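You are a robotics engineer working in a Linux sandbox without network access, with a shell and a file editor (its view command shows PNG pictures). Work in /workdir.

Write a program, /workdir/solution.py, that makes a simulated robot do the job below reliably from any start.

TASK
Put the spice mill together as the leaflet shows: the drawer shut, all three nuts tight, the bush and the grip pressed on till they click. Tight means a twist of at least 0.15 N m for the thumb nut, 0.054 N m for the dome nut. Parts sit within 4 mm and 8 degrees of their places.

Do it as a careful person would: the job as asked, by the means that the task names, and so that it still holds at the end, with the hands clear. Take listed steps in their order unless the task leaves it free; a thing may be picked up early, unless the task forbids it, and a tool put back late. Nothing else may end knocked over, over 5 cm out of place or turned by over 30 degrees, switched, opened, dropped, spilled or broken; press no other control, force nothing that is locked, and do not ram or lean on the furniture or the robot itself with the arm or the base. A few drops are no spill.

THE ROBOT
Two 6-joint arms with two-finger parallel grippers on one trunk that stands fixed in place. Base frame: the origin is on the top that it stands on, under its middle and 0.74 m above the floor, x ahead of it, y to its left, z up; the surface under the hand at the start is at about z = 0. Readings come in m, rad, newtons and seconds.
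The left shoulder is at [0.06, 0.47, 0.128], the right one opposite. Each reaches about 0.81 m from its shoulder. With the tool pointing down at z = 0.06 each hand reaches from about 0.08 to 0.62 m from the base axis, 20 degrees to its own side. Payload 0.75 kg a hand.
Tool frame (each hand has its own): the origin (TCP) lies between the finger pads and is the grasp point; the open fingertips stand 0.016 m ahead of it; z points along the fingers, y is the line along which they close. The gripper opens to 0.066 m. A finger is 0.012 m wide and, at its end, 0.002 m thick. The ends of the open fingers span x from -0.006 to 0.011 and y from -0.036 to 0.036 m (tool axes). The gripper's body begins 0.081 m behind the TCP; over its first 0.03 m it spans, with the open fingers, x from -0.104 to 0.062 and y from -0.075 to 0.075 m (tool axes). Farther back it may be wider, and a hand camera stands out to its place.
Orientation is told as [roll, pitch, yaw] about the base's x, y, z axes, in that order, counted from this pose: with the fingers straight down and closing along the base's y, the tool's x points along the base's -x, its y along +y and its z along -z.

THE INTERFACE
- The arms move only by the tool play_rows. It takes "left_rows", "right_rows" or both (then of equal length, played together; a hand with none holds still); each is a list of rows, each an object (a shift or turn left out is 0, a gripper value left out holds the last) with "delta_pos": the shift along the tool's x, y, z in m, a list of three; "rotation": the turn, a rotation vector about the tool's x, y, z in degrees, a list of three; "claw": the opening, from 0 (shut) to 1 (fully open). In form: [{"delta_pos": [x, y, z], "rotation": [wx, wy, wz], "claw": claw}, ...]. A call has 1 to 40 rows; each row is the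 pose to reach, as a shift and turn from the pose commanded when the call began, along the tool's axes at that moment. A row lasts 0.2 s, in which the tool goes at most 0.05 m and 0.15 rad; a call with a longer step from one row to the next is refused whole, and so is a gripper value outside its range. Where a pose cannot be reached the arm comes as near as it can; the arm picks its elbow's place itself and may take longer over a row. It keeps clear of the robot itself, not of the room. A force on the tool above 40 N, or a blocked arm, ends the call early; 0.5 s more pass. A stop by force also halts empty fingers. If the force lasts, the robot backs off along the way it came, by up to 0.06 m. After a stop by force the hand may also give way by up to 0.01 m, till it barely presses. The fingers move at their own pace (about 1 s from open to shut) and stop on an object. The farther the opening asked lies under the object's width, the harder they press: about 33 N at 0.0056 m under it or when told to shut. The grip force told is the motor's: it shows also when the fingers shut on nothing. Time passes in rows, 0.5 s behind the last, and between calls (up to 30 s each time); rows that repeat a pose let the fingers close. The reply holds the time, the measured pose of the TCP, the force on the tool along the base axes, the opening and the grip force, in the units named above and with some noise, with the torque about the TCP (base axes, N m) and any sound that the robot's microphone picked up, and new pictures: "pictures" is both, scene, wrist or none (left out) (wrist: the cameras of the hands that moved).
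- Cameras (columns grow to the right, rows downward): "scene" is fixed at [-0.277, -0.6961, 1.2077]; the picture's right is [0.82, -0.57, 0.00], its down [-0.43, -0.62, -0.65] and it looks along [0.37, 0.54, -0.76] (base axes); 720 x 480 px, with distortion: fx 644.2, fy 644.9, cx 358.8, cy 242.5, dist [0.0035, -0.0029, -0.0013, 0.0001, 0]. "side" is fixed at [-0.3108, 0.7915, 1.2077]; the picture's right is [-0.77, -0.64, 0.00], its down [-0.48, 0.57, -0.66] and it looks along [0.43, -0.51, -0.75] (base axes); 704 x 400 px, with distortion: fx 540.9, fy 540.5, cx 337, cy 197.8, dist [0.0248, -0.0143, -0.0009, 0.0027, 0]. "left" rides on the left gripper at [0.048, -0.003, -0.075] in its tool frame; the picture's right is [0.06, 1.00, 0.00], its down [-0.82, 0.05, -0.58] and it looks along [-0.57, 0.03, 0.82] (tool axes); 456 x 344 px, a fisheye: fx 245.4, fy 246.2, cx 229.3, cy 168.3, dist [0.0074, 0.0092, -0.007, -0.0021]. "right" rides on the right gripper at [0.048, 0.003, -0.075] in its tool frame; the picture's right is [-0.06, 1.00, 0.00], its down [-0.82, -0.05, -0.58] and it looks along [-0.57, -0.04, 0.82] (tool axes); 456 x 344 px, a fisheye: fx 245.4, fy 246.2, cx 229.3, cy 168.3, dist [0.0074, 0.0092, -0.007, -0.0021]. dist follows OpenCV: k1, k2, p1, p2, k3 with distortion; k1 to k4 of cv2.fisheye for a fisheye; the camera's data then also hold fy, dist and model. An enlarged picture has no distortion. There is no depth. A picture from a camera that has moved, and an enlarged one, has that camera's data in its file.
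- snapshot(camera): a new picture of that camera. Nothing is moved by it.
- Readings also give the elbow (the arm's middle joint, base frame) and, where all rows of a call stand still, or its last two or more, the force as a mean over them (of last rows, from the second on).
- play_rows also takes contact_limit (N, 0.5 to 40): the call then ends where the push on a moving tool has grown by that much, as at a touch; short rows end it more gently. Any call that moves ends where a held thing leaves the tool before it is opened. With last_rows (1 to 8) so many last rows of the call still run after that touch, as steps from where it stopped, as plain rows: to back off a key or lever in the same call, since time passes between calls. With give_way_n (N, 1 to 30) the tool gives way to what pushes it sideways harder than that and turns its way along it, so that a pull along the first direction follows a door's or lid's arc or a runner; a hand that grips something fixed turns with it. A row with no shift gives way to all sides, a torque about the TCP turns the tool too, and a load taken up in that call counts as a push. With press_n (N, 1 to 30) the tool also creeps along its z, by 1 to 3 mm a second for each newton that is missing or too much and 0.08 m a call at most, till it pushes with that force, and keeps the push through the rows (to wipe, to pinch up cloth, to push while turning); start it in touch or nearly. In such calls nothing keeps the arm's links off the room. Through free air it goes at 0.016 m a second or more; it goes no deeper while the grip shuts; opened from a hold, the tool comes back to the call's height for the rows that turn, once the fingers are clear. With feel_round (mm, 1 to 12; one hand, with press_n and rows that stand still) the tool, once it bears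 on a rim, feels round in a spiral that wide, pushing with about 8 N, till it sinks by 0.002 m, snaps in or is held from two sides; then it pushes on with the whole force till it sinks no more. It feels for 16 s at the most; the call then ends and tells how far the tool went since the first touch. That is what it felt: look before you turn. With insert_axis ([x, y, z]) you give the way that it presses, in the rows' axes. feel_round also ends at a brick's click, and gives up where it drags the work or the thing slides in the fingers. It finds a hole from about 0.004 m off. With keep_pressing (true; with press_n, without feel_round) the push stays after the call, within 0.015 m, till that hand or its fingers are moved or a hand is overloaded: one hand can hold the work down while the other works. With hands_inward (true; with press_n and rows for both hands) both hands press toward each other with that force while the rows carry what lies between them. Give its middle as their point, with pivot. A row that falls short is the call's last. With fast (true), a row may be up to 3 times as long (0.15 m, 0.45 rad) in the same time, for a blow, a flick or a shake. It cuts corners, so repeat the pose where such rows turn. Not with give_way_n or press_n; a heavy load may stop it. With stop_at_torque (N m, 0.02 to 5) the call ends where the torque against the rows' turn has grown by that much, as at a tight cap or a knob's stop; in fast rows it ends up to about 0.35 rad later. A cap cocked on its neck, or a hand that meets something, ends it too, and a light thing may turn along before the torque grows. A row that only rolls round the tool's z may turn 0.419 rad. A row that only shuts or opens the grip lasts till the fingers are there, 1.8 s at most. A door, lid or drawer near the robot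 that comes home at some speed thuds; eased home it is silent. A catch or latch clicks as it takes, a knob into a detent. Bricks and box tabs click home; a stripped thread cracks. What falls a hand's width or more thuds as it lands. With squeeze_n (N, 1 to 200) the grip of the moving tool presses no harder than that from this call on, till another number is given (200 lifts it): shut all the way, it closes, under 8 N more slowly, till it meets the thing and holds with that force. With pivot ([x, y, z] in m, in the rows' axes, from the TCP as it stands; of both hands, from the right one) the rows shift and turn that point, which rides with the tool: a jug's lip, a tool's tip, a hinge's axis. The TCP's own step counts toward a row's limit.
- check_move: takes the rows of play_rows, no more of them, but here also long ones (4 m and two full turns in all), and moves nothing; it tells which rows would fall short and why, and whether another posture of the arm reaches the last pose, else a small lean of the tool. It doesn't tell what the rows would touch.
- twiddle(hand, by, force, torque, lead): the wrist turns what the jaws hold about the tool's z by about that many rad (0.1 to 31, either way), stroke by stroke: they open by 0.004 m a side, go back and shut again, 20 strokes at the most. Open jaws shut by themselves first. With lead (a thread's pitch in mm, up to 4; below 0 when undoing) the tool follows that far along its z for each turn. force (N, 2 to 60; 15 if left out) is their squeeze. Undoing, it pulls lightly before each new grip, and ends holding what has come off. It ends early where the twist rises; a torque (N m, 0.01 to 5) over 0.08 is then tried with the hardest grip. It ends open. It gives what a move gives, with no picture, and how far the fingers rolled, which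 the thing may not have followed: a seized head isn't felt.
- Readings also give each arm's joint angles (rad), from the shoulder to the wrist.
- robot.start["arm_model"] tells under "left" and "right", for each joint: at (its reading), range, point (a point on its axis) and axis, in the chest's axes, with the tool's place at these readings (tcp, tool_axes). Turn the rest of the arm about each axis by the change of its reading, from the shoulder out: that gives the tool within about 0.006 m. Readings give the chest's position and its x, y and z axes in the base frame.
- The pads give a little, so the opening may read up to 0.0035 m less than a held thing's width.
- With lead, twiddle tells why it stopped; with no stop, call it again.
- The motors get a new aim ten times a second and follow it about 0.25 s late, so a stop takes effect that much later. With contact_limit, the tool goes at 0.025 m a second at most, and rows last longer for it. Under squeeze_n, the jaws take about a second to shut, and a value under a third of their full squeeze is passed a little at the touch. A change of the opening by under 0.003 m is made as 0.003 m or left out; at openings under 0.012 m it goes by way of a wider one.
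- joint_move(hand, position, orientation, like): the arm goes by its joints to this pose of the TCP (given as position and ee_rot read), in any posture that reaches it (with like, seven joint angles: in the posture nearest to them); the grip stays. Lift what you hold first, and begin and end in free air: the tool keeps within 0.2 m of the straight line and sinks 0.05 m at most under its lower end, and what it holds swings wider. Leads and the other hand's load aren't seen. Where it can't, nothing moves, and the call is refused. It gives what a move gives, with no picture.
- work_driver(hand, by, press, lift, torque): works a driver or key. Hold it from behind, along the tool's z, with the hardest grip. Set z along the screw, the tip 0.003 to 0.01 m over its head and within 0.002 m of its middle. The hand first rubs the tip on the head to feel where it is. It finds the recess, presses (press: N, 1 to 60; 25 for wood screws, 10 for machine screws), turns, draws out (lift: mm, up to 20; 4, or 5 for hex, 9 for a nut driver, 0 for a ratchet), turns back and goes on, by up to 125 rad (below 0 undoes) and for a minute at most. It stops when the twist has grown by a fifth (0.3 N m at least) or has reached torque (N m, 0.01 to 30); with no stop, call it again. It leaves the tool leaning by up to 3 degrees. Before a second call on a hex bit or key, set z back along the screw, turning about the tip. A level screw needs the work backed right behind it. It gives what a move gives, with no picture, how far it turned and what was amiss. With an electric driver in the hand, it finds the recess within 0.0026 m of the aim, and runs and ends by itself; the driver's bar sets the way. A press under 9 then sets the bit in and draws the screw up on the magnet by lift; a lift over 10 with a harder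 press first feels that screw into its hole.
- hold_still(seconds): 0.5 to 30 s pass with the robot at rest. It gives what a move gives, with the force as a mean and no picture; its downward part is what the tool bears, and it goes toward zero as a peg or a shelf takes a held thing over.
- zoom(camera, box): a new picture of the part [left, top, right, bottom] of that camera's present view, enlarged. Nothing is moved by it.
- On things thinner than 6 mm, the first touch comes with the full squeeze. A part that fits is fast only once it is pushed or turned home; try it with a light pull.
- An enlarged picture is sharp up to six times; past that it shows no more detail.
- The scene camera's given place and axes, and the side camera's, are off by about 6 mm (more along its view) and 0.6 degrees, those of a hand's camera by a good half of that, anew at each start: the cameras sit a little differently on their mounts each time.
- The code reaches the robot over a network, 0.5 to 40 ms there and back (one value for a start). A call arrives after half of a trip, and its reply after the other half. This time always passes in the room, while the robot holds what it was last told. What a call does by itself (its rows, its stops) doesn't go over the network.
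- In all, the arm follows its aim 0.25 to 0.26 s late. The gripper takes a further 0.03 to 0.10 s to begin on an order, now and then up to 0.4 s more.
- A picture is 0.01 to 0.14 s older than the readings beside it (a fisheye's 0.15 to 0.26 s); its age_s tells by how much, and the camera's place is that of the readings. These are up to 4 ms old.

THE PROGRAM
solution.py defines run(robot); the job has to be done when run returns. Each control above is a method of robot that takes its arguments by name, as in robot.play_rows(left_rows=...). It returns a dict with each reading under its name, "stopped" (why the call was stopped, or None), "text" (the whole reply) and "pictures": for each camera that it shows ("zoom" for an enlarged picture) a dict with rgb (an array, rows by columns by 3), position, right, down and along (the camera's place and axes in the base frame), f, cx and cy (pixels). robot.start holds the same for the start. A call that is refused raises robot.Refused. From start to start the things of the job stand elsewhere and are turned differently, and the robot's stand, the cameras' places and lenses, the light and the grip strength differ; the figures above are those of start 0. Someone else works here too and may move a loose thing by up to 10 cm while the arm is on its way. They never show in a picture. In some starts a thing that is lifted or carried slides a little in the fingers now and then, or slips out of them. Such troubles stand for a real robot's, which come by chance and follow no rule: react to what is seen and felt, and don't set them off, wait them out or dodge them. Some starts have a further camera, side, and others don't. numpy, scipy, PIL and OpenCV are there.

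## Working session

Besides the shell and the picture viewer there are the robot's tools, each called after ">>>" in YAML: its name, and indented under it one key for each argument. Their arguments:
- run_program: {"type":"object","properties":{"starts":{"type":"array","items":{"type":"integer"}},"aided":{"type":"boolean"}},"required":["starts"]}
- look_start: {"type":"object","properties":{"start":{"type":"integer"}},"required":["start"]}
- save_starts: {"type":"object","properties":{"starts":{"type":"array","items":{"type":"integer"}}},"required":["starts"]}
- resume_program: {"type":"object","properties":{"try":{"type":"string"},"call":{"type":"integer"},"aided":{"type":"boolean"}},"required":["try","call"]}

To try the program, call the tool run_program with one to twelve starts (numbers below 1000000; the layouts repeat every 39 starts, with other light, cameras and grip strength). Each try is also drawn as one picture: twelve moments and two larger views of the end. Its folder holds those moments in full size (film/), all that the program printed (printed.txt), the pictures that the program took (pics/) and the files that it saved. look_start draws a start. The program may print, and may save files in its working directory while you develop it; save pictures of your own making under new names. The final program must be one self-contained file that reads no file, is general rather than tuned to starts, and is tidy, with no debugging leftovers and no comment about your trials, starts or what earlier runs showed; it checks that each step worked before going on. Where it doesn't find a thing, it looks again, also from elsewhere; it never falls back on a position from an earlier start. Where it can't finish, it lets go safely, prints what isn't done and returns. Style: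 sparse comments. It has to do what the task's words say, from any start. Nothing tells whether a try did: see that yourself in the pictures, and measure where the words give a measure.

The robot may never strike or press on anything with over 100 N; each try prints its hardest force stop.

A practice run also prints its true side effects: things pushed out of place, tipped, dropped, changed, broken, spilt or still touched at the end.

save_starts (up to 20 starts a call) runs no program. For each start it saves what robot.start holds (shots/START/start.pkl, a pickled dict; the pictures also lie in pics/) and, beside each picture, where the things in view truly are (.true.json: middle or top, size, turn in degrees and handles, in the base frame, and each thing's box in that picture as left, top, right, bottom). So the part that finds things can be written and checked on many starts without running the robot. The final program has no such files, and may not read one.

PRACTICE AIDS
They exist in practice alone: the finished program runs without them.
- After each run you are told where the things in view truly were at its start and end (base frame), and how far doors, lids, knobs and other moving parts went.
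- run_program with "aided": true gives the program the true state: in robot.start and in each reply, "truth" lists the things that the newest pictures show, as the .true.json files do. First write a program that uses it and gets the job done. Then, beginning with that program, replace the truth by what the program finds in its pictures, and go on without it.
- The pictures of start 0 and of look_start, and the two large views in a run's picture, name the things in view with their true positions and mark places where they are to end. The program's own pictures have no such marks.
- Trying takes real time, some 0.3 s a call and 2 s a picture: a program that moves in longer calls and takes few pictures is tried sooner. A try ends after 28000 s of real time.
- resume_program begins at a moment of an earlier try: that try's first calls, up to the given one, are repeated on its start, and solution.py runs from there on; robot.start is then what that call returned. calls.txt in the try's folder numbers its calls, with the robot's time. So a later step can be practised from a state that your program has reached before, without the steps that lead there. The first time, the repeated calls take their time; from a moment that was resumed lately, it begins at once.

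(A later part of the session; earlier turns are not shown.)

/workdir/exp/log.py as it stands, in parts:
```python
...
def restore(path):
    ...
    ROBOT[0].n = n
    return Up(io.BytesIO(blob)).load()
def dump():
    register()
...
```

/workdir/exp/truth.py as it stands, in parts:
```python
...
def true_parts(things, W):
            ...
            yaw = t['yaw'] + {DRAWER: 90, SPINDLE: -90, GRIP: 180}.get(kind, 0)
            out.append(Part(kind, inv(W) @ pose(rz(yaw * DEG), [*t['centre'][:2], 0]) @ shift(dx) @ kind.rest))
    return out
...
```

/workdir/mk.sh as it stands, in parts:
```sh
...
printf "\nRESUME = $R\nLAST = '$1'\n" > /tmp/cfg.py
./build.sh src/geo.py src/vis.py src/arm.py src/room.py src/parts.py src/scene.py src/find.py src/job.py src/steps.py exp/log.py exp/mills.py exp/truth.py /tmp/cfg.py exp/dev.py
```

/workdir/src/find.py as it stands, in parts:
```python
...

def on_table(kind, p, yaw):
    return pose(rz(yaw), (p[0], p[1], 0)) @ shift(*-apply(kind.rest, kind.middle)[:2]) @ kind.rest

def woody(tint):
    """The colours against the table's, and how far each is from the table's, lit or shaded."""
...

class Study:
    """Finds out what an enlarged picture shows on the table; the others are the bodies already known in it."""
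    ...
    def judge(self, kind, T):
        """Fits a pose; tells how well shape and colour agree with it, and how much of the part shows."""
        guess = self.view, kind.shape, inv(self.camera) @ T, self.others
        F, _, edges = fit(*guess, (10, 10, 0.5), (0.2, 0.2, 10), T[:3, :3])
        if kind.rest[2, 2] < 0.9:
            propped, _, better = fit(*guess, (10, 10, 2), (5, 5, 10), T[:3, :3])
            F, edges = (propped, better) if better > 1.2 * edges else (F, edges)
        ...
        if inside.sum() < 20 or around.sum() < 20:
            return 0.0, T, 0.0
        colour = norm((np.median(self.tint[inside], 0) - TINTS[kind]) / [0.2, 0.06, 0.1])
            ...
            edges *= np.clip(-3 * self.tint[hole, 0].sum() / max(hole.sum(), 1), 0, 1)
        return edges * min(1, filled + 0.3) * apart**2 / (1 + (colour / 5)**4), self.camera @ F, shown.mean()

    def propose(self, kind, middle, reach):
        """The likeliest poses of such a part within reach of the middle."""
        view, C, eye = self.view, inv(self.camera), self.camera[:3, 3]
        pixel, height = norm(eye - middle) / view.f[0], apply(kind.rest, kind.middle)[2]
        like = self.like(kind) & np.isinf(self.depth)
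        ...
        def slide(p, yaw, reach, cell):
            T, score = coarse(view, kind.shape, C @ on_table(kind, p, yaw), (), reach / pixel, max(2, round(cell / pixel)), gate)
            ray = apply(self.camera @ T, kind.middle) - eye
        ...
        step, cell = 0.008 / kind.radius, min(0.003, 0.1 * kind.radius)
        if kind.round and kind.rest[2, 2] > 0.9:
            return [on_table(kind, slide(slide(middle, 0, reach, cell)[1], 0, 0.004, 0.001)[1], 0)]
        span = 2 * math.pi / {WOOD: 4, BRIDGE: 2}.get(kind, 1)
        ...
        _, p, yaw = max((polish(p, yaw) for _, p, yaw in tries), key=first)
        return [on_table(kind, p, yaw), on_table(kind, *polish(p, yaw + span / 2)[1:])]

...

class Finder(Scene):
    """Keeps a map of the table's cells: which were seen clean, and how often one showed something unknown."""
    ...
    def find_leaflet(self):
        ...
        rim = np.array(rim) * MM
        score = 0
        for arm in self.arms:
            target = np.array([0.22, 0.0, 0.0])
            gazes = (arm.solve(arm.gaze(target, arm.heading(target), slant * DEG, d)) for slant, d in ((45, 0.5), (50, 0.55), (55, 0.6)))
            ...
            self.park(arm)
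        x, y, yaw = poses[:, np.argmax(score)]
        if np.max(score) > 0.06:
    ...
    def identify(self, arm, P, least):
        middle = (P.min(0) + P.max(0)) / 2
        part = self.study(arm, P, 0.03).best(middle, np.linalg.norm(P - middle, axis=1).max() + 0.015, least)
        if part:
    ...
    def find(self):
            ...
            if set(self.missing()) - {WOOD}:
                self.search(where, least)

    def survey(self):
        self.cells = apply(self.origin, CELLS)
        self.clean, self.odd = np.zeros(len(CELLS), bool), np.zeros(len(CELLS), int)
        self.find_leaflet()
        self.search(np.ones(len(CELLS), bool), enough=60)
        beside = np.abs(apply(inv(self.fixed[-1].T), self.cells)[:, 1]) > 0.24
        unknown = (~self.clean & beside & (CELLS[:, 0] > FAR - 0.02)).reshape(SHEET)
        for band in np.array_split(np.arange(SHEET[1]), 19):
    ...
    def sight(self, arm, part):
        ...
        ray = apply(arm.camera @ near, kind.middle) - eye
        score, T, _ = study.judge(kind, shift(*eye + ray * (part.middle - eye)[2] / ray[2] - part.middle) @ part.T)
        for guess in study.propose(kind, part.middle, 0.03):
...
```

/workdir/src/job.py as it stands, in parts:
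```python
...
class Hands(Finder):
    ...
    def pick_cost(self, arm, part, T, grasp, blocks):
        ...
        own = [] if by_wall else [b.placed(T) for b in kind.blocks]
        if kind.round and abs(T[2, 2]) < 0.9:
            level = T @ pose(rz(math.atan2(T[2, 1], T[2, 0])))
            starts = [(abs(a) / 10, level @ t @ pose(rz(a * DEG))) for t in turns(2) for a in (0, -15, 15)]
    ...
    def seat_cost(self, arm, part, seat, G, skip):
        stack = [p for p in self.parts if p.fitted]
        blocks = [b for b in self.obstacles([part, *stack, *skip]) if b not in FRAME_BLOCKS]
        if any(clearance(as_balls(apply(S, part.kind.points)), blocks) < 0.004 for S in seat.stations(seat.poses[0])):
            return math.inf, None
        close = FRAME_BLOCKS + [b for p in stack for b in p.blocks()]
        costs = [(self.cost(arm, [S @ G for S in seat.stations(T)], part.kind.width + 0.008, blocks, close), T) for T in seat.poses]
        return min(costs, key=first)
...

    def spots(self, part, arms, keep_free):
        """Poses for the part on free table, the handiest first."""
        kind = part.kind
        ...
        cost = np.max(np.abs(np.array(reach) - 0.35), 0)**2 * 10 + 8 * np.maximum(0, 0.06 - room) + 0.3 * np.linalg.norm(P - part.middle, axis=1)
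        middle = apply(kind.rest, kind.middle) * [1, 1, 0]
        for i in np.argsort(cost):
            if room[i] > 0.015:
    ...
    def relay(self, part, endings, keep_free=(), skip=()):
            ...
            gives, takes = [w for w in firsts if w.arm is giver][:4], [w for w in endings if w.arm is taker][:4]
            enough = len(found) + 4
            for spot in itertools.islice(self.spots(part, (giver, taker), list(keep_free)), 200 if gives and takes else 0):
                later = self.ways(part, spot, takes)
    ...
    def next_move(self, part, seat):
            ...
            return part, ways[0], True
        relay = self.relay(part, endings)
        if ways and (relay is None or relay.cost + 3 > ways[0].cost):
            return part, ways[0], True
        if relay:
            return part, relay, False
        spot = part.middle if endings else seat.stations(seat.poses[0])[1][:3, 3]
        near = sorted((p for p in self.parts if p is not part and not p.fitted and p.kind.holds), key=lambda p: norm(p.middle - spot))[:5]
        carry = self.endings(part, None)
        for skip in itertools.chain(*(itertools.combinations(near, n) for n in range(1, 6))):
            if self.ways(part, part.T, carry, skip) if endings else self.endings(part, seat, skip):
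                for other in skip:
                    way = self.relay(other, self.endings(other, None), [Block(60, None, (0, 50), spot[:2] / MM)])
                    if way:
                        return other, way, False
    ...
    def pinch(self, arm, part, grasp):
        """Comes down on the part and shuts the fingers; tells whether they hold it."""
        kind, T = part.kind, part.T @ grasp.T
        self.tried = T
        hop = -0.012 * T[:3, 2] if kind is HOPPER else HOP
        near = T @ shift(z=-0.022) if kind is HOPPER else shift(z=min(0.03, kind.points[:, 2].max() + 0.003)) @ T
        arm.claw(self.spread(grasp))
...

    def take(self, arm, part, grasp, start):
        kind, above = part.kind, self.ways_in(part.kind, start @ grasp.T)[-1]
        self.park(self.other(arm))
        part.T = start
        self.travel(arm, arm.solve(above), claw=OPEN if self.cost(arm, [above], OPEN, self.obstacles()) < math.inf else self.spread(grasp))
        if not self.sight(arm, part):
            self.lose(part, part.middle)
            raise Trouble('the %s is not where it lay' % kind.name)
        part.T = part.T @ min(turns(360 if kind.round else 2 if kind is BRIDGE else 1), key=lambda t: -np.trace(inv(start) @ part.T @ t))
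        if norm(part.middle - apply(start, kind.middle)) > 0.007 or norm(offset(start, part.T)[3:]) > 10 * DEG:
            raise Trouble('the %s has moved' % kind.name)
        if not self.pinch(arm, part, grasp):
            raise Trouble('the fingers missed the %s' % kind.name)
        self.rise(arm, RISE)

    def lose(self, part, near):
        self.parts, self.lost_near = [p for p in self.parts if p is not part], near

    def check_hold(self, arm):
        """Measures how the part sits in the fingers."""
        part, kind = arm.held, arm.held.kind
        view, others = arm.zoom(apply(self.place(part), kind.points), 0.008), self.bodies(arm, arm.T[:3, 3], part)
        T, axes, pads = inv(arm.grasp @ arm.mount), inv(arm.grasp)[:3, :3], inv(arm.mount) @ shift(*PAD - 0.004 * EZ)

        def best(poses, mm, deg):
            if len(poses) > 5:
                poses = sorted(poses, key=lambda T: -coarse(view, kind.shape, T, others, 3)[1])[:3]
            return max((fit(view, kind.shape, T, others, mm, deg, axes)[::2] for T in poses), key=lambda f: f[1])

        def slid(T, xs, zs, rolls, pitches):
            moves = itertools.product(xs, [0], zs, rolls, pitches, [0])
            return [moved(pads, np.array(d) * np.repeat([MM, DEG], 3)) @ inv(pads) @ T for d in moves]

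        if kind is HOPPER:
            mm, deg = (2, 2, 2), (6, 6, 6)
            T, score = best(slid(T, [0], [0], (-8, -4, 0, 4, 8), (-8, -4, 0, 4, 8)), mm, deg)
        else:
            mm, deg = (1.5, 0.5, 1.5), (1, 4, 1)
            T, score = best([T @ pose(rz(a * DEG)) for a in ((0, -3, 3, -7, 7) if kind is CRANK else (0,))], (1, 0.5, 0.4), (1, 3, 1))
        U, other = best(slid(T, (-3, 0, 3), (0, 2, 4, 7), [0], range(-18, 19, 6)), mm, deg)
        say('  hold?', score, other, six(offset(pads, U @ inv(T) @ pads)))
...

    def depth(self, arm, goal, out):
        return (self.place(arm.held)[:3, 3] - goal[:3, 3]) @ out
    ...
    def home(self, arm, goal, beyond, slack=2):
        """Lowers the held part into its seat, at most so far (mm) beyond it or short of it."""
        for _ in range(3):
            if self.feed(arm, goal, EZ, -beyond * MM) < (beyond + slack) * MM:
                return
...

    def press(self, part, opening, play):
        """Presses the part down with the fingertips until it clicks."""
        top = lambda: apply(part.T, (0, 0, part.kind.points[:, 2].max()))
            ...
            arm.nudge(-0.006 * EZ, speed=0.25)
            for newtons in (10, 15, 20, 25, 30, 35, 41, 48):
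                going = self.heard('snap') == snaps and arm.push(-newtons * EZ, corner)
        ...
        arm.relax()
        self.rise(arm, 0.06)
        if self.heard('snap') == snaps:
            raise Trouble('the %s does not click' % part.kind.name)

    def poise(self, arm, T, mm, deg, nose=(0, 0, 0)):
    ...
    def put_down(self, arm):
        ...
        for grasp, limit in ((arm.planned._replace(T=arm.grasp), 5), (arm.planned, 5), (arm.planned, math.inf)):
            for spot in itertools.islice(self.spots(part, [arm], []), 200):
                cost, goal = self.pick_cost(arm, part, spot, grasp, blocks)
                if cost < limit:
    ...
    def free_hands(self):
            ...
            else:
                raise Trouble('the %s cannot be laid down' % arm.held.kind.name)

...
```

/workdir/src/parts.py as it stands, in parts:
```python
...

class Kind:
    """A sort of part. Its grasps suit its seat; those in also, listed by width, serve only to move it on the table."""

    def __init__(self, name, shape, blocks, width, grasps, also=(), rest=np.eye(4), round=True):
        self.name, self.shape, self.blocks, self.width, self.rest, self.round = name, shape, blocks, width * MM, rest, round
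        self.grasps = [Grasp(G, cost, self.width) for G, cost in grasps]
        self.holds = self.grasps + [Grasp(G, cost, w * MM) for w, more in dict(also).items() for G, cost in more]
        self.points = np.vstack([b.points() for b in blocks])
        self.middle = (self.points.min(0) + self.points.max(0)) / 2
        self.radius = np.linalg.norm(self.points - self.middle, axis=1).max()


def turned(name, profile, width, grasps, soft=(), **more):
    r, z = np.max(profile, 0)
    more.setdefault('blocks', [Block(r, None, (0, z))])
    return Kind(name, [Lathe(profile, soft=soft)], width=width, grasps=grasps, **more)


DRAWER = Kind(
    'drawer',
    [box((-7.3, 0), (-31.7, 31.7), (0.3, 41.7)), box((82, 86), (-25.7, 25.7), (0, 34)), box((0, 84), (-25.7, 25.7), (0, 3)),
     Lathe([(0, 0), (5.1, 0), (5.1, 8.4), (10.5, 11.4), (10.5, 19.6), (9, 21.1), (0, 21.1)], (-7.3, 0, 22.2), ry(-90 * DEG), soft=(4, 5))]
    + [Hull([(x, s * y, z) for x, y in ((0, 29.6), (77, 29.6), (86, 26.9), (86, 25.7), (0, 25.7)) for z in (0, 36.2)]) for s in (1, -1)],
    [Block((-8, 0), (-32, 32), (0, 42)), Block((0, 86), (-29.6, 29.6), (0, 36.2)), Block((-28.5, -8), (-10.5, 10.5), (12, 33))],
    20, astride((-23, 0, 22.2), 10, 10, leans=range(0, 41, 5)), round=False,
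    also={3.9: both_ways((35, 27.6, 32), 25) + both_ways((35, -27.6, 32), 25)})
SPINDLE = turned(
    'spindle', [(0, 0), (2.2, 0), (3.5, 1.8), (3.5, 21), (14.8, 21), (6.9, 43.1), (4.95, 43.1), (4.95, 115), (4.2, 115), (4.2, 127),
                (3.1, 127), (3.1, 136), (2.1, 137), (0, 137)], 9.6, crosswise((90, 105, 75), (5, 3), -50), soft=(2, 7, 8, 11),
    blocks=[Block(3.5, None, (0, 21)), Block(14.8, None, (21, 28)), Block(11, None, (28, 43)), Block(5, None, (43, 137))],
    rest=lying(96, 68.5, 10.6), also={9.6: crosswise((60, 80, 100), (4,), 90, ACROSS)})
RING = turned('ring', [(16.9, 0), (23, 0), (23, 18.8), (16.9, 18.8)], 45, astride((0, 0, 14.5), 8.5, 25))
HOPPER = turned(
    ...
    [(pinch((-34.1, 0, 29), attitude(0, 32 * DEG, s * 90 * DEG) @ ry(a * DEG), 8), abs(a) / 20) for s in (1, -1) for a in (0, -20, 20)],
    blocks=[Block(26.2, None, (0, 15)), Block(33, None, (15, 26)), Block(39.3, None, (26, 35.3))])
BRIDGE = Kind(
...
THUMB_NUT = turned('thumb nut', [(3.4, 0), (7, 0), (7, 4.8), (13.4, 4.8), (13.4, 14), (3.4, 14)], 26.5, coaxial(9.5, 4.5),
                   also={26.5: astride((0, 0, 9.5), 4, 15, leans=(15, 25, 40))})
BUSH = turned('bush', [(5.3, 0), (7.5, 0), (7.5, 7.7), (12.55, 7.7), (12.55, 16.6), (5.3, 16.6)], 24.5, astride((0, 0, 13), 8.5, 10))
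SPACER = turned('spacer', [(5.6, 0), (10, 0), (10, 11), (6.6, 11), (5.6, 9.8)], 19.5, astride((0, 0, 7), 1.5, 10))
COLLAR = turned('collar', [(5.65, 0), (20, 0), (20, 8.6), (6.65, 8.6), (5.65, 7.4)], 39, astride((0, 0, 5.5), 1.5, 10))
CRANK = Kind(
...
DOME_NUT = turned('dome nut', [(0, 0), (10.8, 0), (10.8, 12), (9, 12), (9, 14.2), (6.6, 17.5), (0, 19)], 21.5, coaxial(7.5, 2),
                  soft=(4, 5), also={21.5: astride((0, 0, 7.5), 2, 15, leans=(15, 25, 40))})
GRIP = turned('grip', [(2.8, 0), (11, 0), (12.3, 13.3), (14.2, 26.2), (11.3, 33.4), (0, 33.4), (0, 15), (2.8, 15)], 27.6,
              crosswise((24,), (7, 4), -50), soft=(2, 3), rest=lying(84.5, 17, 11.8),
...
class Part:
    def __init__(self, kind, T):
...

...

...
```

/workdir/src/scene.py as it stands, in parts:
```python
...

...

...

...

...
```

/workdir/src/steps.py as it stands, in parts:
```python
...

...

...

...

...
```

```bash
cd /workdir; cat > /tmp/sub.py <<'EOF'
def sub(path, old, new, count=1):
    s = open(path).read()
    assert s.count(old) >= 1, (path, old[:70])
    assert count != 1 or s.count(old) == 1, ('many', path, old[:70])
    open(path, 'w').write(s.replace(old, new))
def between(path, a, b, new):
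    s = open(path).read()
    assert s.count(a) == 1, (path, a, s.count(a))
    i = s.index(a); j = s.index(b, i + 1) if b else len(s)
    open(path, 'w').write(s[:i] + new + s[j:])
EOF
cat > /tmp/ed2.py <<'EOF'
exec(open('/tmp/sub.py').read())
P = 'src/parts.py'
between(P, 'class Kind:', 'DRAWER = Kind(', '''class Kind:
    """A sort of part. Its grasps suit its seat; those in also, listed by width, serve only to move it on the table.
    It is laid out in the first of its rests and can fall into the others."""

    def __init__(self, name, shape, blocks, width, grasps, also=(), rests=(np.eye(4),), round=True):
        self.name, self.shape, self.blocks, self.width, self.rests, self.round = name, shape, blocks, width * MM, rests, round
        self.grasps = [Grasp(G, cost, self.width) for G, cost in grasps]
        self.holds = self.grasps + [Grasp(G, cost, w * MM) for w, more in dict(also).items() for G, cost in more]
        self.points = np.vstack([b.points() for b in blocks])
        self.middle = (self.points.min(0) + self.points.max(0)) / 2
        self.radius = np.linalg.norm(self.points - self.middle, axis=1).max()

    def stands(self, T):
        """Whether the part looks the same from all sides in this pose."""
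        return self.round and abs(T[2, 2]) > 0.97

    def on_table(self, rest, p, yaw):
        return pose(rz(yaw), (p[0], p[1], 0)) @ shift(*-apply(rest, self.middle)[:2]) @ rest


def turned(name, profile, width, grasps, soft=(), rest=np.eye(4), falls=(), **more):
    r, z = np.max(profile, 0)
    more.setdefault('blocks', [Block(r, None, (0, z))])
    return Kind(name, [Lathe(profile, soft=soft)], width=width, grasps=grasps, rests=[rest] + [resting(profile, a) for a in falls], **more)


''')
sub(P, 'crosswise((90, 105, 75), (5, 3), -50)', 'crosswise((65, 75, 90, 105), (7, 5, 3), -50)')
sub(P, '45, astride((0, 0, 14.5), 8.5, 25))', '45, astride((0, 0, 14.5), 8.5, 25),\n              falls=[90], also={45: tipping(18.8, 9.4)})')
sub(P, 'Block(39.3, None, (26, 35.3))])', 'Block(39.3, None, (26, 35.3))],\n    falls=[69.6, 180], also={52.4: tipping(15, 7)})')
sub(P, 'also={26.5: astride((0, 0, 9.5), 4, 15, leans=(15, 25, 40))})', 'falls=[90, 180], also={26.5: astride((0, 0, 9.5), 4, 15, leans=(15, 25, 40)) + tipping(14, 9.5)})')
sub(P, '24.5, astride((0, 0, 13), 8.5, 10))', '24.5, astride((0, 0, 13), 8.5, 10),\n              falls=[90, 57, 180], also={24.5: tipping(16.6, 12)})')
sub(P, '19.5, astride((0, 0, 7), 1.5, 10))', '19.5, astride((0, 0, 7), 1.5, 10),\n                falls=[90], also={19.5: tipping(11, 5.5)})')
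sub(P, '39, astride((0, 0, 5.5), 1.5, 10))', '39, astride((0, 0, 5.5), 1.5, 10),\n                falls=[90], also={39: tipping(8.6, 4.3)})')
sub(P, 'soft=(4, 5), also={21.5: astride((0, 0, 7.5), 2, 15, leans=(15, 25, 40))})', 'soft=(4, 5), falls=[90], also={21.5: astride((0, 0, 7.5), 2, 15, leans=(15, 25, 40)) + tipping(14, 6)})')
sub(P, 'rest=lying(84.5, 17, 11.8),', 'rest=lying(84.5, 17, 11.8), falls=[0, 180],')
sub(P, '''        self.fitted = False
''', '''        self.fitted, self.turned = False, 0.0
''')

S = 'src/scene.py'
sub(S, '''        self.parts, self.fixed, self.shunned, self.square = [], list(FIXTURES), [], np.zeros(90)
''', '''        self.parts, self.fixed, self.keep_off = [], [], []
        self.shunned, self.strayed, self.square = [], set(), np.zeros(90)
''')
sub(S, 'return self.fixed + [b for p in self.parts', 'return self.keep_off + self.fixed + [b for p in self.parts')
between(S, "        for _ in range(3):\n            if arm.go(route(", "    def free(self", '''        blocks = self.blocks(arm) + [TABLE]
        for _ in range(3):
            for margin, speed in ((0.02, 1.0), (0.012, 0.5), (0.005, 0.3)):
                path = route(arm, q, blocks, hand, margin)
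                if path:
                    break
            else:
                raise Trouble('no free way for the %s arm' % arm.side)
            if arm.go(path, speed=speed, rest=2, **options):
                return
        raise Trouble('the %s arm was stopped: %s' % (arm.side, arm.stopped))

''')
sub(S, '''    def dark_patch(self, arm):''', '''    def outlooks(self, arm, target, views):
        """Takes the camera to those views of the target, as swing, slant and distance, that it can reach."""
        for swing, slant, distance, *roll in views:
            q = arm.solve(arm.gaze(target, arm.heading(target) + swing * DEG, slant * DEG, distance, sum(roll) * DEG))
            if q is not None and self.free(arm, q):
                self.travel(arm, q, claw=OPEN)
                yield

    def dark_patch(self, arm):''')
between(S, "        for swing, slant, distance, roll in ((0, 45", "            if len(arm.mounts) < 4", '''        for _ in self.outlooks(arm, HEART, ((0, 45, 0.32), (-25, 45, 0.3, 17), (25, 45, 0.3, -17), (0, 65, 0.33), (0, 28, 0.28),
                                            (-12, 35, 0.26, -30), (12, 58, 0.26, 30), (0, 55, 0.38), (-15, 60, 0.38))):
''')
sub(S, '''        self.fixed = [b.placed(origin) for b in FIXTURES] + FRAME_BLOCKS + [BACK]
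''', '''        self.fixed = [b.placed(origin) for b in FIXTURES] + FRAME_BLOCKS + [BACK]
        self.keep_off = [b.placed(origin) for b in KEEP_OFF]
''')
sub(S, '''        self.origin, self.fixed = np.eye(4), list(FIXTURES)
''', '''        self.origin, self.fixed, self.keep_off = np.eye(4), list(FIXTURES), KEEP_OFF
''')
sub(S, '''        """Finds how the spindle leans, its tip being within play (mm) of where it was."""''',
       '''        """Finds how the spindle leans, its tip being within play (mm) of where it was; gives the picture and the fit's score."""''')
sub(S, '''            spindle.T = arm.camera @ T
        return view
''', '''            spindle.T = arm.camera @ T
        return view, score
''')

F = 'src/find.py'
between(F, 'def on_table(kind, p, yaw):', 'def woody', '')
sub(F, '''        """Fits a pose; tells how well shape and colour agree with it, and how much of the part shows."""''',
       '''        """Fits a pose; tells how well shape and colour agree with it, how much of the part shows, and how clear its edges are."""''')
sub(F, '        if kind.rest[2, 2] < 0.9:\n', '        if abs(T[2, 2]) < 0.97:\n')
sub(F, 'return 0.0, T, 0.0', 'return Match(0.0, T, 0.0, 0.0)')
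sub(F, 'return edges * min(1, filled + 0.3) * apart**2 / (1 + (colour / 5)**4), self.camera @ F, shown.mean()',
       'return Match(edges * min(1, filled + 0.3) * apart**2 / (1 + (colour / 5)**4), self.camera @ F, shown.mean(), edges)')
sub(F, '''class Study:''', '''Match = collections.namedtuple('Match', 'score T shown edges')


class Study:''')
sub(F, '''    def propose(self, kind, middle, reach):
        """The likeliest poses of such a part within reach of the middle."""''', '''    def propose(self, kind, rest, middle, reach):
        """The likeliest poses of a part that rests so within reach of the middle."""''')
sub(F, 'apply(kind.rest, kind.middle)[2]', 'apply(rest, kind.middle)[2]')
sub(F, 'C @ on_table(kind, p, yaw)', 'C @ kind.on_table(rest, p, yaw)')
sub(F, '''        if kind.round and kind.rest[2, 2] > 0.9:
            return [on_table(kind, slide(''', '''        if kind.stands(rest):
            return [kind.on_table(rest, slide(''')
between(F, "        return [on_table(kind, p, yaw), on_table", "class Finder", '''        return [kind.on_table(rest, p, yaw), kind.on_table(rest, *polish(p, yaw + span / 2)[1:])]

    def match(self, kind, middle, reach, strayed):
        """How such a part fits the picture best; one that has strayed may have fallen over."""
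        matches = [(self.judge(kind, T), 0.85 if i else 1) for i, rest in enumerate(kind.rests if strayed else kind.rests[:1])
                   for T in self.propose(kind, rest, middle, reach)]
        return max((m._replace(score=m.score * odds) for m, odds in matches), key=first, default=Match(0.0, None, 0.0, 0.0))

    def best(self, middle, reach, least, strayed):
        """The part that the picture shows best, if it shows one well."""
        match, kind = max(((self.match(kind, middle, reach, kind in strayed), kind) for kind in KINDS),
                          key=lambda found: found[0].score * found[1].radius**0.25)
        return Part(kind, match.T) if match.score > least and match.shown > 0.7 else None


''')
between(F, "        score = 0\n        for arm in self.arms:\n            target", "        x, y, yaw = poses[:, np.argmax", '''        px, py, yaw = poses[:, :, None]
        score = 0
        for arm in self.arms:
            for _ in itertools.islice(self.outlooks(arm, (0.22, 0, 0), ((0, 45, 0.5), (0, 50, 0.55), (0, 55, 0.6))), 1):
                view = arm.snapshot()
                white = view.log[..., 2] - view.log[..., 0] + 0.3 * view.log[..., 1]
                white = np.clip(white - np.median(white[:100, 100:-100]), 0, 0.4)
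                for side in (1, -1):
                    y, s = (rim[:, :2] + 4 * side * rim[:, 2:]).T
                    x, z = s * math.sin(27 * DEG), s * math.cos(27 * DEG)
                    P = np.stack(np.broadcast_arrays(px + x * np.cos(yaw) - y * np.sin(yaw), py + x * np.sin(yaw) + y * np.cos(yaw), z), 2)
                    pixels = view.pixels(apply(inv(arm.camera), P.reshape(-1, 3)))
                    score = score + side * view.sample(white, pixels.reshape(len(P), -1, 2)).mean(1)
            self.park(arm)
''')
sub(F, 'axis=1).max() + 0.015, least)', 'axis=1).max() + 0.015, least, self.strayed)')
sub(F, '''                self.search(where, least)

''', '''                self.search(where, least)
        self.lost_near = None

''')
sub(F, '''        self.search(np.ones(len(CELLS), bool), enough=60)
''', '''        self.search(np.ones(len(CELLS), bool), enough=60)
        self.find()
''')
between(F, "        score, T, _ = study.judge(kind, shift(", None, '''        here = study.judge(kind, shift(*eye + ray * (part.middle - eye)[2] / ray[2] - part.middle) @ part.T)
        if here.edges > 0.13 and norm(apply(here.T, kind.middle) - part.middle) < 0.005:
            here = here._replace(score=max(here.score, 0.1))
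        other = study.match(kind, part.middle, 0.03, kind in self.strayed)
        match = other if other.score > 1.15 * here.score else here
        say('  sight', kind.name, match.score, match.edges, (apply(match.T, kind.middle) - part.middle) * 1000, tilt(match.T))
        if match.score > 0.095:
            part.T = match.T
        return match.score > 0.095
''')

J = 'src/job.py'
sub(J, "        if kind.round and abs(T[2, 2]) < 0.9:\n", "        if kind.round and not kind.stands(T):\n")
sub(J, "if b not in FRAME_BLOCKS]\n", "if b not in FRAME_BLOCKS]\n")
sub(J, '''        close = FRAME_BLOCKS + [b for p in stack for b in p.blocks()]
''', '''        blocks, close = blocks + POST_BLOCKS, BODY_BLOCKS + [b for p in stack for b in p.blocks()]
''')
sub(J, '''    def spots(self, part, arms, keep_free):
        """Poses for the part on free table, the handiest first."""''', '''    def spots(self, part, rest, arms, keep_free):
        """Poses for the part to rest so on free table, the handiest first."""''')
between(J, "        middle = apply(kind.rest, kind.middle) * [1, 1, 0]\n", "            enough = len(found) + 4", '''        yaws = np.arange(1 if kind.stands(rest) else 8) * math.pi / 4
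        return (kind.on_table(rest, P[i], yaw) for i in np.argsort(cost) if room[i] > 0.015 for yaw in yaws)

    def relay(self, part, rest, endings, keep_free=(), skip=()):
        """A way to lay the part down so that one of the endings can begin."""
        carries = [w for w in self.endings(part, None) if abs(tilt(w.grasp.T) + tilt(rest) - 180) < 56]
        firsts, found = self.ways(part, part.T, carries, skip), []
        blocks = self.obstacles([part])
        for giver, taker in itertools.product(self.arms, self.arms):
            gives, takes = [w for w in firsts if w.arm is giver][:4], [w for w in endings if w.arm is taker][:4]
''')
sub(J, 'self.spots(part, (giver, taker), list(keep_free))', 'self.spots(part, rest, (giver, taker), list(keep_free))')
sub(J, '''        relay = self.relay(part, endings)
''', '''        relay = self.relay(part, part.kind.rests[0], endings)
''')
sub(J, '''        if relay:
            return part, relay, False
        spot =''', '''        carry = self.endings(part, None)
        if relay is None and tilt(part.T) > 150:
            relay = self.relay(part, part.kind.rests[1], [w for w in carry if 120 < tilt(w.grasp.T) < 150])
        if relay:
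            return part, relay, False
        spot =''')
sub(J, '''[:5]
        carry = self.endings(part, None)
''', '''[:5]
''')
sub(J, 'self.relay(other, self.endings(other, None), [Block', 'self.relay(other, other.kind.rests[0], self.endings(other, None), [Block')
sub(J, '''        kind, T = part.kind, part.T @ grasp.T
        self.tried = T
''', '''        kind, T = part.kind, part.T @ grasp.T
        self.tried = T = shift(z=max(0, 0.0006 - apply(T, hand_balls(grasp.width)[:, :3])[:, 2].min())) @ T
''')
sub(J, 'min(0.03, kind.points[:, 2].max() + 0.003)', 'min(0.03, apply(part.T, kind.points)[:, 2].max() + 0.003)')
between(J, "    def take(self, arm, part, grasp, start):", "    def depth(self", '''    def take(self, arm, part, grasp, start):
        """Lifts the part, provided that it still lies as it did."""
        kind, above = part.kind, self.ways_in(part.kind, start @ grasp.T)[-1]
        self.park(self.other(arm))
        part.T = start
        self.travel(arm, arm.solve(above), claw=OPEN if self.cost(arm, [above], OPEN, self.obstacles()) < math.inf else self.spread(grasp))
        if not self.sight(arm, part):
            self.shunned.append(start @ grasp.T)
            self.lose(part, part.middle)
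            return False
        part.T = part.T @ min(turns(360 if kind.round else 2 if kind is BRIDGE else 1), key=lambda t: -np.trace(inv(start) @ part.T @ t))
        if norm((part.middle - apply(start, kind.middle)) / [7, 7, 2.5]) > MM or norm(offset(start, part.T)[3:]) > 10 * DEG:
            return False
        if not self.pinch(arm, part, grasp):
            raise Trouble('the fingers missed the %s' % kind.name)
        self.rise(arm, RISE)
        return True

    def lose(self, part, near):
        self.parts, self.lost_near = [p for p in self.parts if p is not part], near
        self.strayed.add(part.kind)

    def check_hold(self, arm):
        """Measures how the part sits in the fingers."""
        part, kind = arm.held, arm.held.kind
        view, others = arm.zoom(apply(self.place(part), kind.points), 0.008), self.bodies(arm, arm.T[:3, 3], part)
        before, axes, pads = inv(arm.grasp @ arm.mount), inv(arm.grasp)[:3, :3], inv(arm.mount) @ shift(*PAD - 0.004 * EZ)

        def best(poses, mm, deg):
            if len(poses) > 5:
                poses = sorted(poses, key=lambda T: -coarse(view, kind.shape, T, others, 3)[1])[:3]
            return max((fit(view, kind.shape, T, others, mm, deg, axes)[::2] for T in poses), key=lambda f: f[1])

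        def slid(T, xs, zs, rolls, pitches):
            moves = itertools.product(xs, [0], zs, rolls, pitches, [0])
            return [moved(pads, np.array(d) * np.repeat([MM, DEG], 3)) @ inv(pads) @ T for d in moves]

        if kind is HOPPER:
            mm, deg = (2, 2, 2), (6, 6, 6)
            T, score = best(slid(before, [0], [0], (-8, -4, 0, 4, 8), (-8, -4, 0, 4, 8)), mm, deg)
        else:
            mm, deg = (1.5, 0.5, 1.5), (1, 4, 1)
            T, score = best([before @ pose(rz(a * DEG)) for a in ((0, -3, 3, -7, 7) if kind is CRANK else (0,))], (1, 0.5, 0.4), (1, 3, 1))
        U, other = best(slid(T, (-3, 0, 3), (0, 2, 4, 7), [0], range(-18, 19, 6)), mm, deg)
        say('  hold?', score, other, six(offset(pads, U @ inv(T) @ pads)))
        if other > 1.12 * score + 0.01:
            T, score = U, other
        if score < 0.2:
            view = arm.zoom([apply(arm.T, PAD)], 1.5 * kind.radius)
            U, other = best(slid(before, (-4, 0, 4), (0, 4, 8), [0], range(-90, 91, 5)), mm, deg)
            say('  hold??', score, other, six(offset(pads, U @ inv(before) @ pads)))
            if other > 1.3 * score + 0.02:
                T, score = U, other
        if score > 0.14:
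            arm.grasp = inv(arm.mount @ T @ pose(rz(-offset(before, T)[5] * kind.round)))
        elif self.failures < 3:
            raise Trouble('the %s does not show where it should be held' % kind.name)
        return score

    def hover(self, arm, seat, goal):
        """Takes the held part to where the camera sees past it to its seat."""
        T, blocks = seat.stations(goal)[-1] @ arm.grasp, self.blocks(arm)
        ahead = unit((T @ arm.mount)[:3, 2] * [1, 1, 0]) * (seat.out is EZ)
        mouth = goal[:3, 3] + seat.out * seat.free + [0.007 * rz(a)[:, 0] - z * EZ for a in range(6) for z in (0, 0.015)]
        bodies, places = [arm.hand(), (arm.held.kind.shape, inv(arm.grasp @ arm.mount))], []
        for on, aside in itertools.product((0.02, 0.01, 0), (0, 0.025, -0.025)):
            U = shift(*ahead * on + np.cross(EZ, ahead) * aside) @ T
            X = apply(inv(U @ arm.mount), mouth)
            hidden = np.mean(first_hit(bodies, 0 * X, X) < 1)
            if arm.solve(U) is not None:
                places.append((hidden + 4 * abs(aside) - 4 * on + 2 * (self.cost(arm, [U], arm.opening, blocks) == math.inf), arm.solve(U)))
        self.tried = goal @ arm.grasp
        self.travel(arm, min(places, key=first, default=(0, None))[1])
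        self.check_hold(arm)
        slid = norm(offset(arm.planned.T, arm.grasp) / np.repeat([MM, DEG], 3)) > 4
        if slid and self.failures < 4 and self.seat_cost(arm, arm.held, Seat([goal], seat.free / MM, seat.out), arm.grasp, ())[0] == math.inf:
            raise Trouble('the %s has slid in the fingers' % arm.held.kind.name)

''')
sub(J, '''    def press(self, part, opening, play):
        """Presses the part down with the fingertips until it clicks."""''', '''    def press(self, part, opening, play, most):
        """Presses the part down with the fingertips until something clicks, with so many newtons at most."""''')
sub(J, 'for newtons in (10, 15, 20, 25, 30, 35, 41, 48):', 'for newtons in range(10, most + 1, 5):')
sub(J, '''        self.rise(arm, 0.06)
        if self.heard('snap') == snaps:
            raise Trouble('the %s does not click' % part.kind.name)
''', '''        self.rise(arm, 0.06)
''')
sub(J, '''            for spot in itertools.islice(self.spots(part, [arm], []), 200):
''', '''            for spot in itertools.chain(*(itertools.islice(self.spots(part, rest, [arm], []), 200) for rest in part.kind.rests)):
''')
sub(J, "raise Trouble('the %s cannot be laid down'", "raise Unfinished('the %s cannot be laid down'")

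T = 'src/steps.py'
between(T, "    def bring(self, kind, seat):", "    def leave(self", '''    def bring(self, kind, seat):
        for _ in range(16):
            for _ in range(2):
                if self.lost_near is not None or not self.loose(kind):
                    self.find()
            if not self.loose(kind):
                raise Unfinished('the %s was not found' % kind.name)
            part, way, final = self.plan(min(self.loose(kind), key=lambda p: norm(p.middle - 5 * seat.poses[0][:3, 3])), seat)
            if not self.take(way.arm, part, way.grasp, way.start):
                continue
            if final:
                self.hover(way.arm, seat, way.goal)
                return way.arm, way.goal
            self.lay(way.arm, way.goal)
        raise Trouble('no way to take the %s to its place' % kind.name)

''')
sub(T, '''        self.home(arm, goal, 5, 6)
        self.leave(arm, goal)
''', '''        self.home(arm, goal, 5, 6)
        self.leave(arm, goal)
        self.check_spindle(arm)

    def check_spindle(self, arm):
        """Makes sure that the spindle stands in the mill; one that has fallen over on it counts as loose again."""
        spindle, pivot = self.fitted(SPINDLE), np.array([0, 0, 0.085])
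        fallen = [pose(rz(a * DEG) @ ry(b * DEG), pivot) @ shift(z=-0.027) for a in range(0, 360, 10) for b in range(30, 80, 10)]
        seen = None
        for _ in self.outlooks(arm, pivot + 0.05 * EZ, ((0, 50, 0.24), (25, 45, 0.26), (-25, 45, 0.26), (0, 60, 0.33))):
            seen = self.sight_spindle(arm, spindle, 20)[1]
            if seen > 0.2:
                return
            view, C, others = arm.zoom([pivot + 0.03 * EZ], 0.11), inv(arm.camera), self.bodies(arm, HEART, spindle)
            fallen.sort(key=lambda T: -coarse(view, SPINDLE.shape, C @ T, others, 12)[1])
            T, _, score = max((fit(view, SPINDLE.shape, C @ T, others, (4, 4, 3), (6, 6, 6), np.eye(3), 4) for T in fallen[:4]), key=lambda f: f[2])
            say('  fallen?', seen, score, tilt(arm.camera @ T))
            if score > max(0.15, 1.3 * seen):
                spindle.T, spindle.fitted = arm.camera @ T, False
                raise Trouble('the spindle has fallen over')
            if seen > 0.12:
                return
        if seen is not None:
            self.lose(spindle, HEART)
            raise Trouble('the spindle does not stand in the mill')
''')
between(T, "    def start_nut(self, arm, goal, height):", "    def let_go(self", '''    def start_nut(self, arm, goal):
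        """Sets the held nut on its thread with the wrist wound back, and gives it a first turn."""
        nut = arm.held
        for k, aside in enumerate(SEARCH):
            if k:
                arm.nudge(0.015 * EZ, speed=0.4)
                self.check_hold(arm)
            yaw = bearing(self.place(nut)[:3, 0])
            for share in np.linspace(1, 0, 9):
                T = pose(rz(yaw + (arm.wound + STROKE) * share), goal[:3, 3] + aside)
                q = arm.solve(lifted(T, THREAD + 12) @ arm.grasp)
                if q is not None and q[2] > BEND + 0.25 and SIGN[arm.side] * q[5] < arm.wound + 0.5:
                    break
            if q is None or not arm.go([q], speed=0.8) or not self.poise(arm, lifted(T, THREAD + 3), 0.4, 0.7):
                break
            if self.feed(arm, T, EZ, 0, 3, 0.004) > CAUGHT * MM:
                self.rub(arm, 1.5, 0)
                self.feed(arm, T, EZ, 0, 3, 0.003)
            start = arm.wound
            arm.roll(STROKE - start, squeeze_n=10, stop_at_torque=0.1)
            say('  caught', self.depth(arm, goal, EZ) * 1000)
            if self.depth(arm, goal, EZ) < (CAUGHT + 0.4 * k) * MM:
                arm.relax()
                nut.T, nut.fitted = goal, True
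                self.nut, arm.held, arm.carrying = (arm, nut), None, None
                return
            arm.roll(max(start - 0.3, -2.85) - arm.wound, squeeze_n=200)
        raise Trouble('the %s does not catch its thread' % nut.kind.name)

    def over_nut(self, arm, seat, height):
        """The tool's pose with the fingertips so high (mm) over a nut's seat, as upright as the arm's reach allows."""
        for lean in np.arange(20) * DEG:
            T = pose(attitude(arm.heading(seat), lean), seat + (height + 10 * lean) * MM * EZ) @ shift(*-AXIS)
            q = arm.solve(T)
            if q is not None and q[2] > BEND + 0.32:
                return T
        raise Trouble('the nut is out of reach')

    def screw(self, floor, squeeze, twist):
        """Runs the newest nut down and tightens it, the fingertips staying so high (mm) over its seat.
        A full stroke centres the hand on the nut, so the next one starts from there."""
        arm, nut = self.nut
        seat, wide, stops = nut.T[:3, 3], nut.kind.width + 0.008, 0
        centre = seat
        for _ in range(18):
            T = self.over_nut(arm, centre, floor + max(0, 4.5 - 0.18 * nut.turned))
            if norm(arm.error(T, AXIS)[0]) > 0.02:
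                self.travel(arm, arm.solve(self.over_nut(arm, centre, 40)), claw=wide)
                arm.go(arm.line(T), speed=0.4)
            arm.roll(-STROKE - arm.wound, claw=wide)
            if norm(arm.error(T, AXIS)[0] / [1.5, 1.5, 2]) > MM:
                arm.settle(T @ pose(rz(arm.wound)), AXIS, np.array([1, 1, 1.8]), 1.5, 0.008 * EZ)
            start = arm.wound
            going = arm.roll(STROKE - start, 2.8 if nut.turned < 20 else 1.4, claw=0, squeeze_n=10, stop_at_torque=0.08)
            if arm.opening < nut.kind.width / 3 and nut.turned < 10:
                self.nut = None
                self.lose(nut, HEART)
                raise Trouble('the %s has come off' % nut.kind.name)
            if arm.opening < nut.kind.width - 0.0035:
                centre = seat
                continue
            nut.turned += arm.wound - start
            if going:
                centre = seat + np.clip(apply(arm.T, AXIS) - seat, -0.003, 0.003) * [1, 1, 0]
                continue
            arm.roll(-arm.wound, claw=wide)
            arm.settle(T, AXIS, np.array([1.2, 1.2, 1.8]), 2, 0.008 * EZ)
            going = arm.roll(1.0, 0.35, claw=0, squeeze_n=squeeze, stop_at_torque=twist)
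            nut.turned += arm.wound
            if not going and 'torque' in arm.stopped and arm.opening > nut.kind.width - 0.0035:
                stops += 1
                say('  tight after', nut.turned / 2 / math.pi, arm.stopped)
                if nut.turned > 30 or stops == 3:
                    return
        raise Trouble('the %s does not get tight' % nut.kind.name)

''')
sub(T, '''            self.start_nut(arm, self.sight_frame(arm, goal[:3, 3]) @ goal, 11)
        self.screw(4.6, 30, 0.25)''', '''            self.start_nut(arm, self.sight_frame(arm, goal[:3, 3]) @ goal)
        self.screw(4, 30, 0.25)''')
sub(T, '''        self.press(self.fitted(BUSH), 0.016, 1)
''', '''        if self.clicks < 1:
            self.press(self.fitted(BUSH), 0.016, 1, 50)
        if self.clicks < 1:
            raise Trouble('the bush does not click')
''')
sub(T, "view = self.sight_spindle(arm, spindle, 3)", "view = self.sight_spindle(arm, spindle, 3)[0]")
sub(T, '''            arm = self.nut[0]
            self.travel(arm, arm.solve(self.over_nut(*self.nut, 60)), claw=OPEN)
''', '''            arm, nut = self.nut
            self.park(self.other(arm))
            self.travel(arm, arm.solve(self.over_nut(arm, nut.T[:3, 3], 60)), claw=OPEN)
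''')
sub(T, "self.start_nut(arm, goal, 10)", "self.start_nut(arm, goal)")
between(T, "    def press_grip(self):", "    def aim_crank", '''    def press_grip(self):
        """Pressing the grip can lever the bush out of its click; the collar passes a push on to it."""
        for kind, opening, play, most in ((GRIP, 0, 5, min(35 + 5 * self.failures, 50)), (COLLAR, 0.032, 1, 50)):
            if self.clicks < 2:
                self.press(self.fitted(kind), opening, play, most)
        if self.clicks < 2:
            raise Trouble('the grip does not click')

''')
sub(T, "'press_grip', 'press_collar', 'aim_crank']", "'press_grip', 'aim_crank']")
sub(T, '''    def bring(self, kind, seat):''', '''    @property
    def clicks(self):
        return self.heard('snap') - self.heard('pop')

    def bring(self, kind, seat):''')
sub(T, "STROKE = 2.5\n", "STROKE = 2.5\nTHREAD, CAUGHT = 11, 7.4\n")
sub(T, '''            except Exception as trouble:
''', '''            except Unfinished:
                raise
            except Exception as trouble:
''')
sub(T, "        raise Trouble(reason)", "        raise Unfinished(reason)")
sub('exp/truth.py', '@ kind.rest)', '@ kind.rests[0])')
sub('exp/log.py', "    return Up(io.BytesIO(blob)).load()\n", """    job = Up(io.BytesIO(blob)).load()
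    if not hasattr(job, 'strayed'):
        job.strayed, job.lost_near, job.keep_off = set(), None, [b.placed(job.origin) for b in KEEP_OFF]
        for p in job.parts: p.turned = 0.0
    return job
""")
EOF
python3 /tmp/ed2.py && ./mk.sh x && cat ck.py && (time OMP_NUM_THREADS=1 python3 t25.py)
```

```text
"""from ck import * ; job = get('018_start2','left_nut')"""
from dev import *
import types, io
g=load('src/geo.py','src/vis.py','src/arm.py','src/room.py','src/parts.py','src/scene.py','src/find.py','src/job.py','src/steps.py')
globals().update({k:v for k,v in g.items() if k!='__name__'})
m=types.ModuleType('sol'); m.__dict__.update(g); sys.modules['sol']=m
np.set_printoptions(linewidth=200,suppress=True,precision=2)
class Up(pickle.Unpickler):
    def persistent_load(self,i): return [None,*KINDS,*FRAME_BLOCKS,*FIXTURES][i]
def get(run,name):
    n,blob=pickle.load(open('/workdir/runs/%s/ck_%s.pkl'%(run,name),'rb'))
    return Up(io.BytesIO(blob)).load()
0 25s dr:[rin]L1:L0 sp:L3 ri:L0 ho:L0 br:L1 th:R2:L0 th:R0 bu:L1 sp:R1 co:L1 cr:R1 do:R6 gr:R3 aim 0.0
1 14s dr:L1 sp:L4 ri:L0 ho:L0 br:L2 th:R0:L0 th:R0 bu:R1 sp:R1 co:L1 cr:R3 do:R7 gr:R2 aim 0.1
2 16s dr:L0 sp:L2 ri:L0 ho:L1 br:L1 th:L2:L0 th:L3 bu:L1 sp:L0 co:L1 cr:L1 do:R0:L0 gr:L7:R1 aim 0.0
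3 30s dr:[col]L0:L0 sp:L9:R1 ri:L0 ho:L0 br:L0 th:R0:L0 th:R0 bu:L1 sp:R1 co:L1 cr:L1 do:R7 gr:R1 aim 0.0
4 15s dr:[bus]L0:L1 sp:L3 ri:L0 ho:L0 br:L0 th:L1 th:R0 bu:R1 sp:R1 co:R1 cr:R1 do:R6 gr:R1 aim 0.0
5 18s dr:L2:R0 sp:L2 ri:L2 ho:L0 br:L2 th:R0:L0 th:R1 bu:R2 sp:L1 co:R2 cr:R3:L0 do:R0:L0 gr:R2 aim 0.1
6 15s dr:L0 sp:L3 ri:L0 ho:L0 br:L2 th:R0:L0 th:R0 bu:R1 sp:L1 co:R3 cr:R2 do:R7 gr:R3 aim 0.1
7 20s dr:[thu]L0:L3 sp:L3:L1 ri:R0 ho:L0 br:L4 th:R5 th:R0 bu:R0 sp:R0 co:R0 cr:R0 do:R0 gr:R4 aim 0.0
8 16s dr:L0 sp:R5 ri:L0 ho:L0 br:L3 th:L0 th:R1:L1 bu:L0 sp:L0 co:L2 cr:L2 do:R1:L0 gr:R2 aim 0.3
9 15s dr:R0 sp:L3 ri:L0 ho:L0 br:L0 th:R1:L0 th:R0 bu:R1 sp:R1 co:R1 cr:R1 do:R7 gr:R6 aim 0.0
10 20s dr:[rin]R1:L2:L0 sp:L8 ri:L0 ho:L0 br:L1 th:L4 th:L4 bu:L0 sp:R5 co:R4 cr:L3 do:R0:L0 gr:R5 aim 0.3
11 16s dr:L2 sp:R1 ri:L0 ho:R0 br:L1 th:R0:L0 th:R0 bu:L1 sp:R1 co:R1 cr:R7:R1 do:R6 gr:R1 aim 0.0
12 13s dr:R1 sp:L3 ri:R0 ho:R0 br:R0 th:R2:R0 th:R0 bu:R0 sp:R0 co:R0 cr:R0 do:R0 gr:R3:R2 aim 0.0
13 17s dr:R0 sp:L2 ri:L0 ho:L0 br:L2 th:R0:L0 th:R0 bu:L1 sp:R1 co:R1 cr:R1 do:R6 gr:R1 aim 0.0
14 24s dr:[thu]R0:L0 sp:L6 ri:L1 ho:L0 br:L0 th:R0:L0 th:L2 bu:L0 sp:R2 co:R2 cr:R2:L0 do:R0:L0 gr:R2 aim 0.1
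15 14s dr:L0 sp:L4 ri:L0 ho:L0 br:L0 th:L5 th:R0 bu:R1 sp:R1 co:R1 cr:R1 do:R7 gr:L1 aim 0.0
16 13s dr:L0 sp:R5 ri:L0 ho:L0 br:L0 th:R0:L0 th:R0 bu:L1 sp:R1 co:R1 cr:R3:R1 do:R6 gr:R3:R1 aim 0.0
17 18s dr:L0 sp:R3:R2 ri:L0 ho:L0 br:L2 th:L0 th:L5 bu:R2 sp:R2 co:R2 cr:R2 do:L3 gr:R2 aim 0.1
18 9s dr:R1 sp:R2 ri:L2 ho:L0 br:L4 th:R4 th:R0 bu:R0 sp:R0 co:R0 cr:R2 do:R0 gr:R1 aim 0.0
19 12s dr:L0 sp:L5 ri:L0 ho:L0 br:L2 th:L1 th:R0 bu:R0 sp:R0 co:R0 cr:L3:R0 do:R0 gr:R1 aim 0.0
20 19s dr:L2 sp:L4:L2 ri:L1 ho:L0 br:L0 th:L0 th:L0 bu:L4 sp:L0 co:L0 cr:R1:L0 do:R0:L0 gr:R1 aim 0.1
21 14s dr:L2:L0 sp:L1 ri:L1 ho:L0 br:L1 th:L4 th:L5 bu:R3 sp:R4 co:L0 cr:L1 do:R0:L0 gr:R5 aim 0.3
22 10s dr:R0 sp:L1 ri:R0 ho:L0 br:L5 th:R2 th:R0 bu:R2 sp:R0 co:R2 cr:R0 do:R2 gr:R5 aim 0.0
23 10s dr:L3 sp:R4 ri:R0 ho:L1 br:R0 th:R2 th:R0 bu:R0 sp:R0 co:R0 cr:R0 do:R0 gr:R1 aim 0.0
24 16s dr:[dom]R0:L3 sp:L4 ri:L3 ho:L1 br:L5 th:R1 th:R0 bu:R3 sp:R0 co:R0 cr:R1 do:R0 gr:R2 aim 0.0
25 19s dr:[rin]L2:L3:L1 sp:R1 ri:L0 ho:L0 br:L1 th:L0 th:R0 bu:R0 sp:R0 co:R0 cr:R0 do:R3 gr:R1 aim 0.0
26 17s dr:[thu]L0:L3 sp:R3 ri:L0 ho:L1 br:L0 th:L0 th:L0 bu:L4 sp:L0 co:L0 cr:R5 do:L0 gr:R4 aim 0.3
27 16s dr:[thu]R0:L2:R0 sp:L3 ri:R0 ho:L1:R1 br:R0 th:R1 th:R0 bu:R0 sp:R0 co:R0 cr:R1 do:R0 gr:R4 aim 0.0
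28 16s dr:L0 sp:L3 ri:L1 ho:L1 br:L0 th:R0:L0 th:R1:L1 bu:L0 sp:R3 co:L4 cr:R0:L0 do:L4 gr:L1 aim 0.4
29 15s dr:R0 sp:R5 ri:L0 ho:L0 br:L0 th:R0:L0 th:R0 bu:L1 sp:R1 co:L1 cr:R2 do:R7 gr:R1 aim 0.0
30 12s dr:L0 sp:L1 ri:L0 ho:L0 br:L0 th:L0 th:L2 bu:R4 sp:L0 co:R5 cr:R2:L0 do:R0:L0 gr:R1 aim 0.3
31 13s dr:R1 sp:L4 ri:R0 ho:R0 br:L3 th:L1:R1 th:R0 bu:R0 sp:R0 co:R0 cr:R0 do:R0 gr:R2 aim 0.0
32 23s dr:L0 sp:L7:R2 ri:R0 ho:L0 br:R0 th:R0:L0 th:R0 bu:L1 sp:R1 co:R1 cr:R2 do:R6 gr:R2 aim 0.0
33 21s dr:[thu]L0:L3 sp:L2 ri:L1 ho:L0 br:L6 th:L0 th:R1:L1 bu:R4 sp:L1 co:R5 cr:R0:L0 do:L1 gr:R2 aim 0.3
34 17s dr:[rin]R1:L2 sp:L2 ri:R0 ho:L0 br:R4 th:R0 th:R0 bu:R0 sp:R0 co:R0 cr:R2 do:R0 gr:R2 aim 0.0
35 18s dr:L0 sp:L2 ri:L0 ho:L1 br:L2 th:L0 th:R0:L0 bu:L0 sp:L2 co:L0 cr:R2:L0 do:R0:L0 gr:R2 aim 0.0
36 18s dr:[rin]L1:R0 sp:L5 ri:R0 ho:R0 br:L4 th:R0 th:R0 bu:R0 sp:R0 co:R0 cr:R1 do:R0 gr:R1 aim 0.0
37 21s dr:[spi]R2:L2 sp:R2 ri:L0 ho:L0 br:L4 th:L0 th:R0 bu:R0 sp:R0 co:R0 cr:R4:R0 do:R0 gr:R2 aim 0.0
38 29s dr:[cra]L1:L0 sp:R1:L1 ri:L0 ho:R0 br:L0 th:R0:L0 th:R1:L1 bu:L0 sp:R4 co:R4 cr:L0 do:R0:L0 gr:R1 aim 0.3
real	5m45.903s
user	11m3.708s
sys	0m0.171s
```

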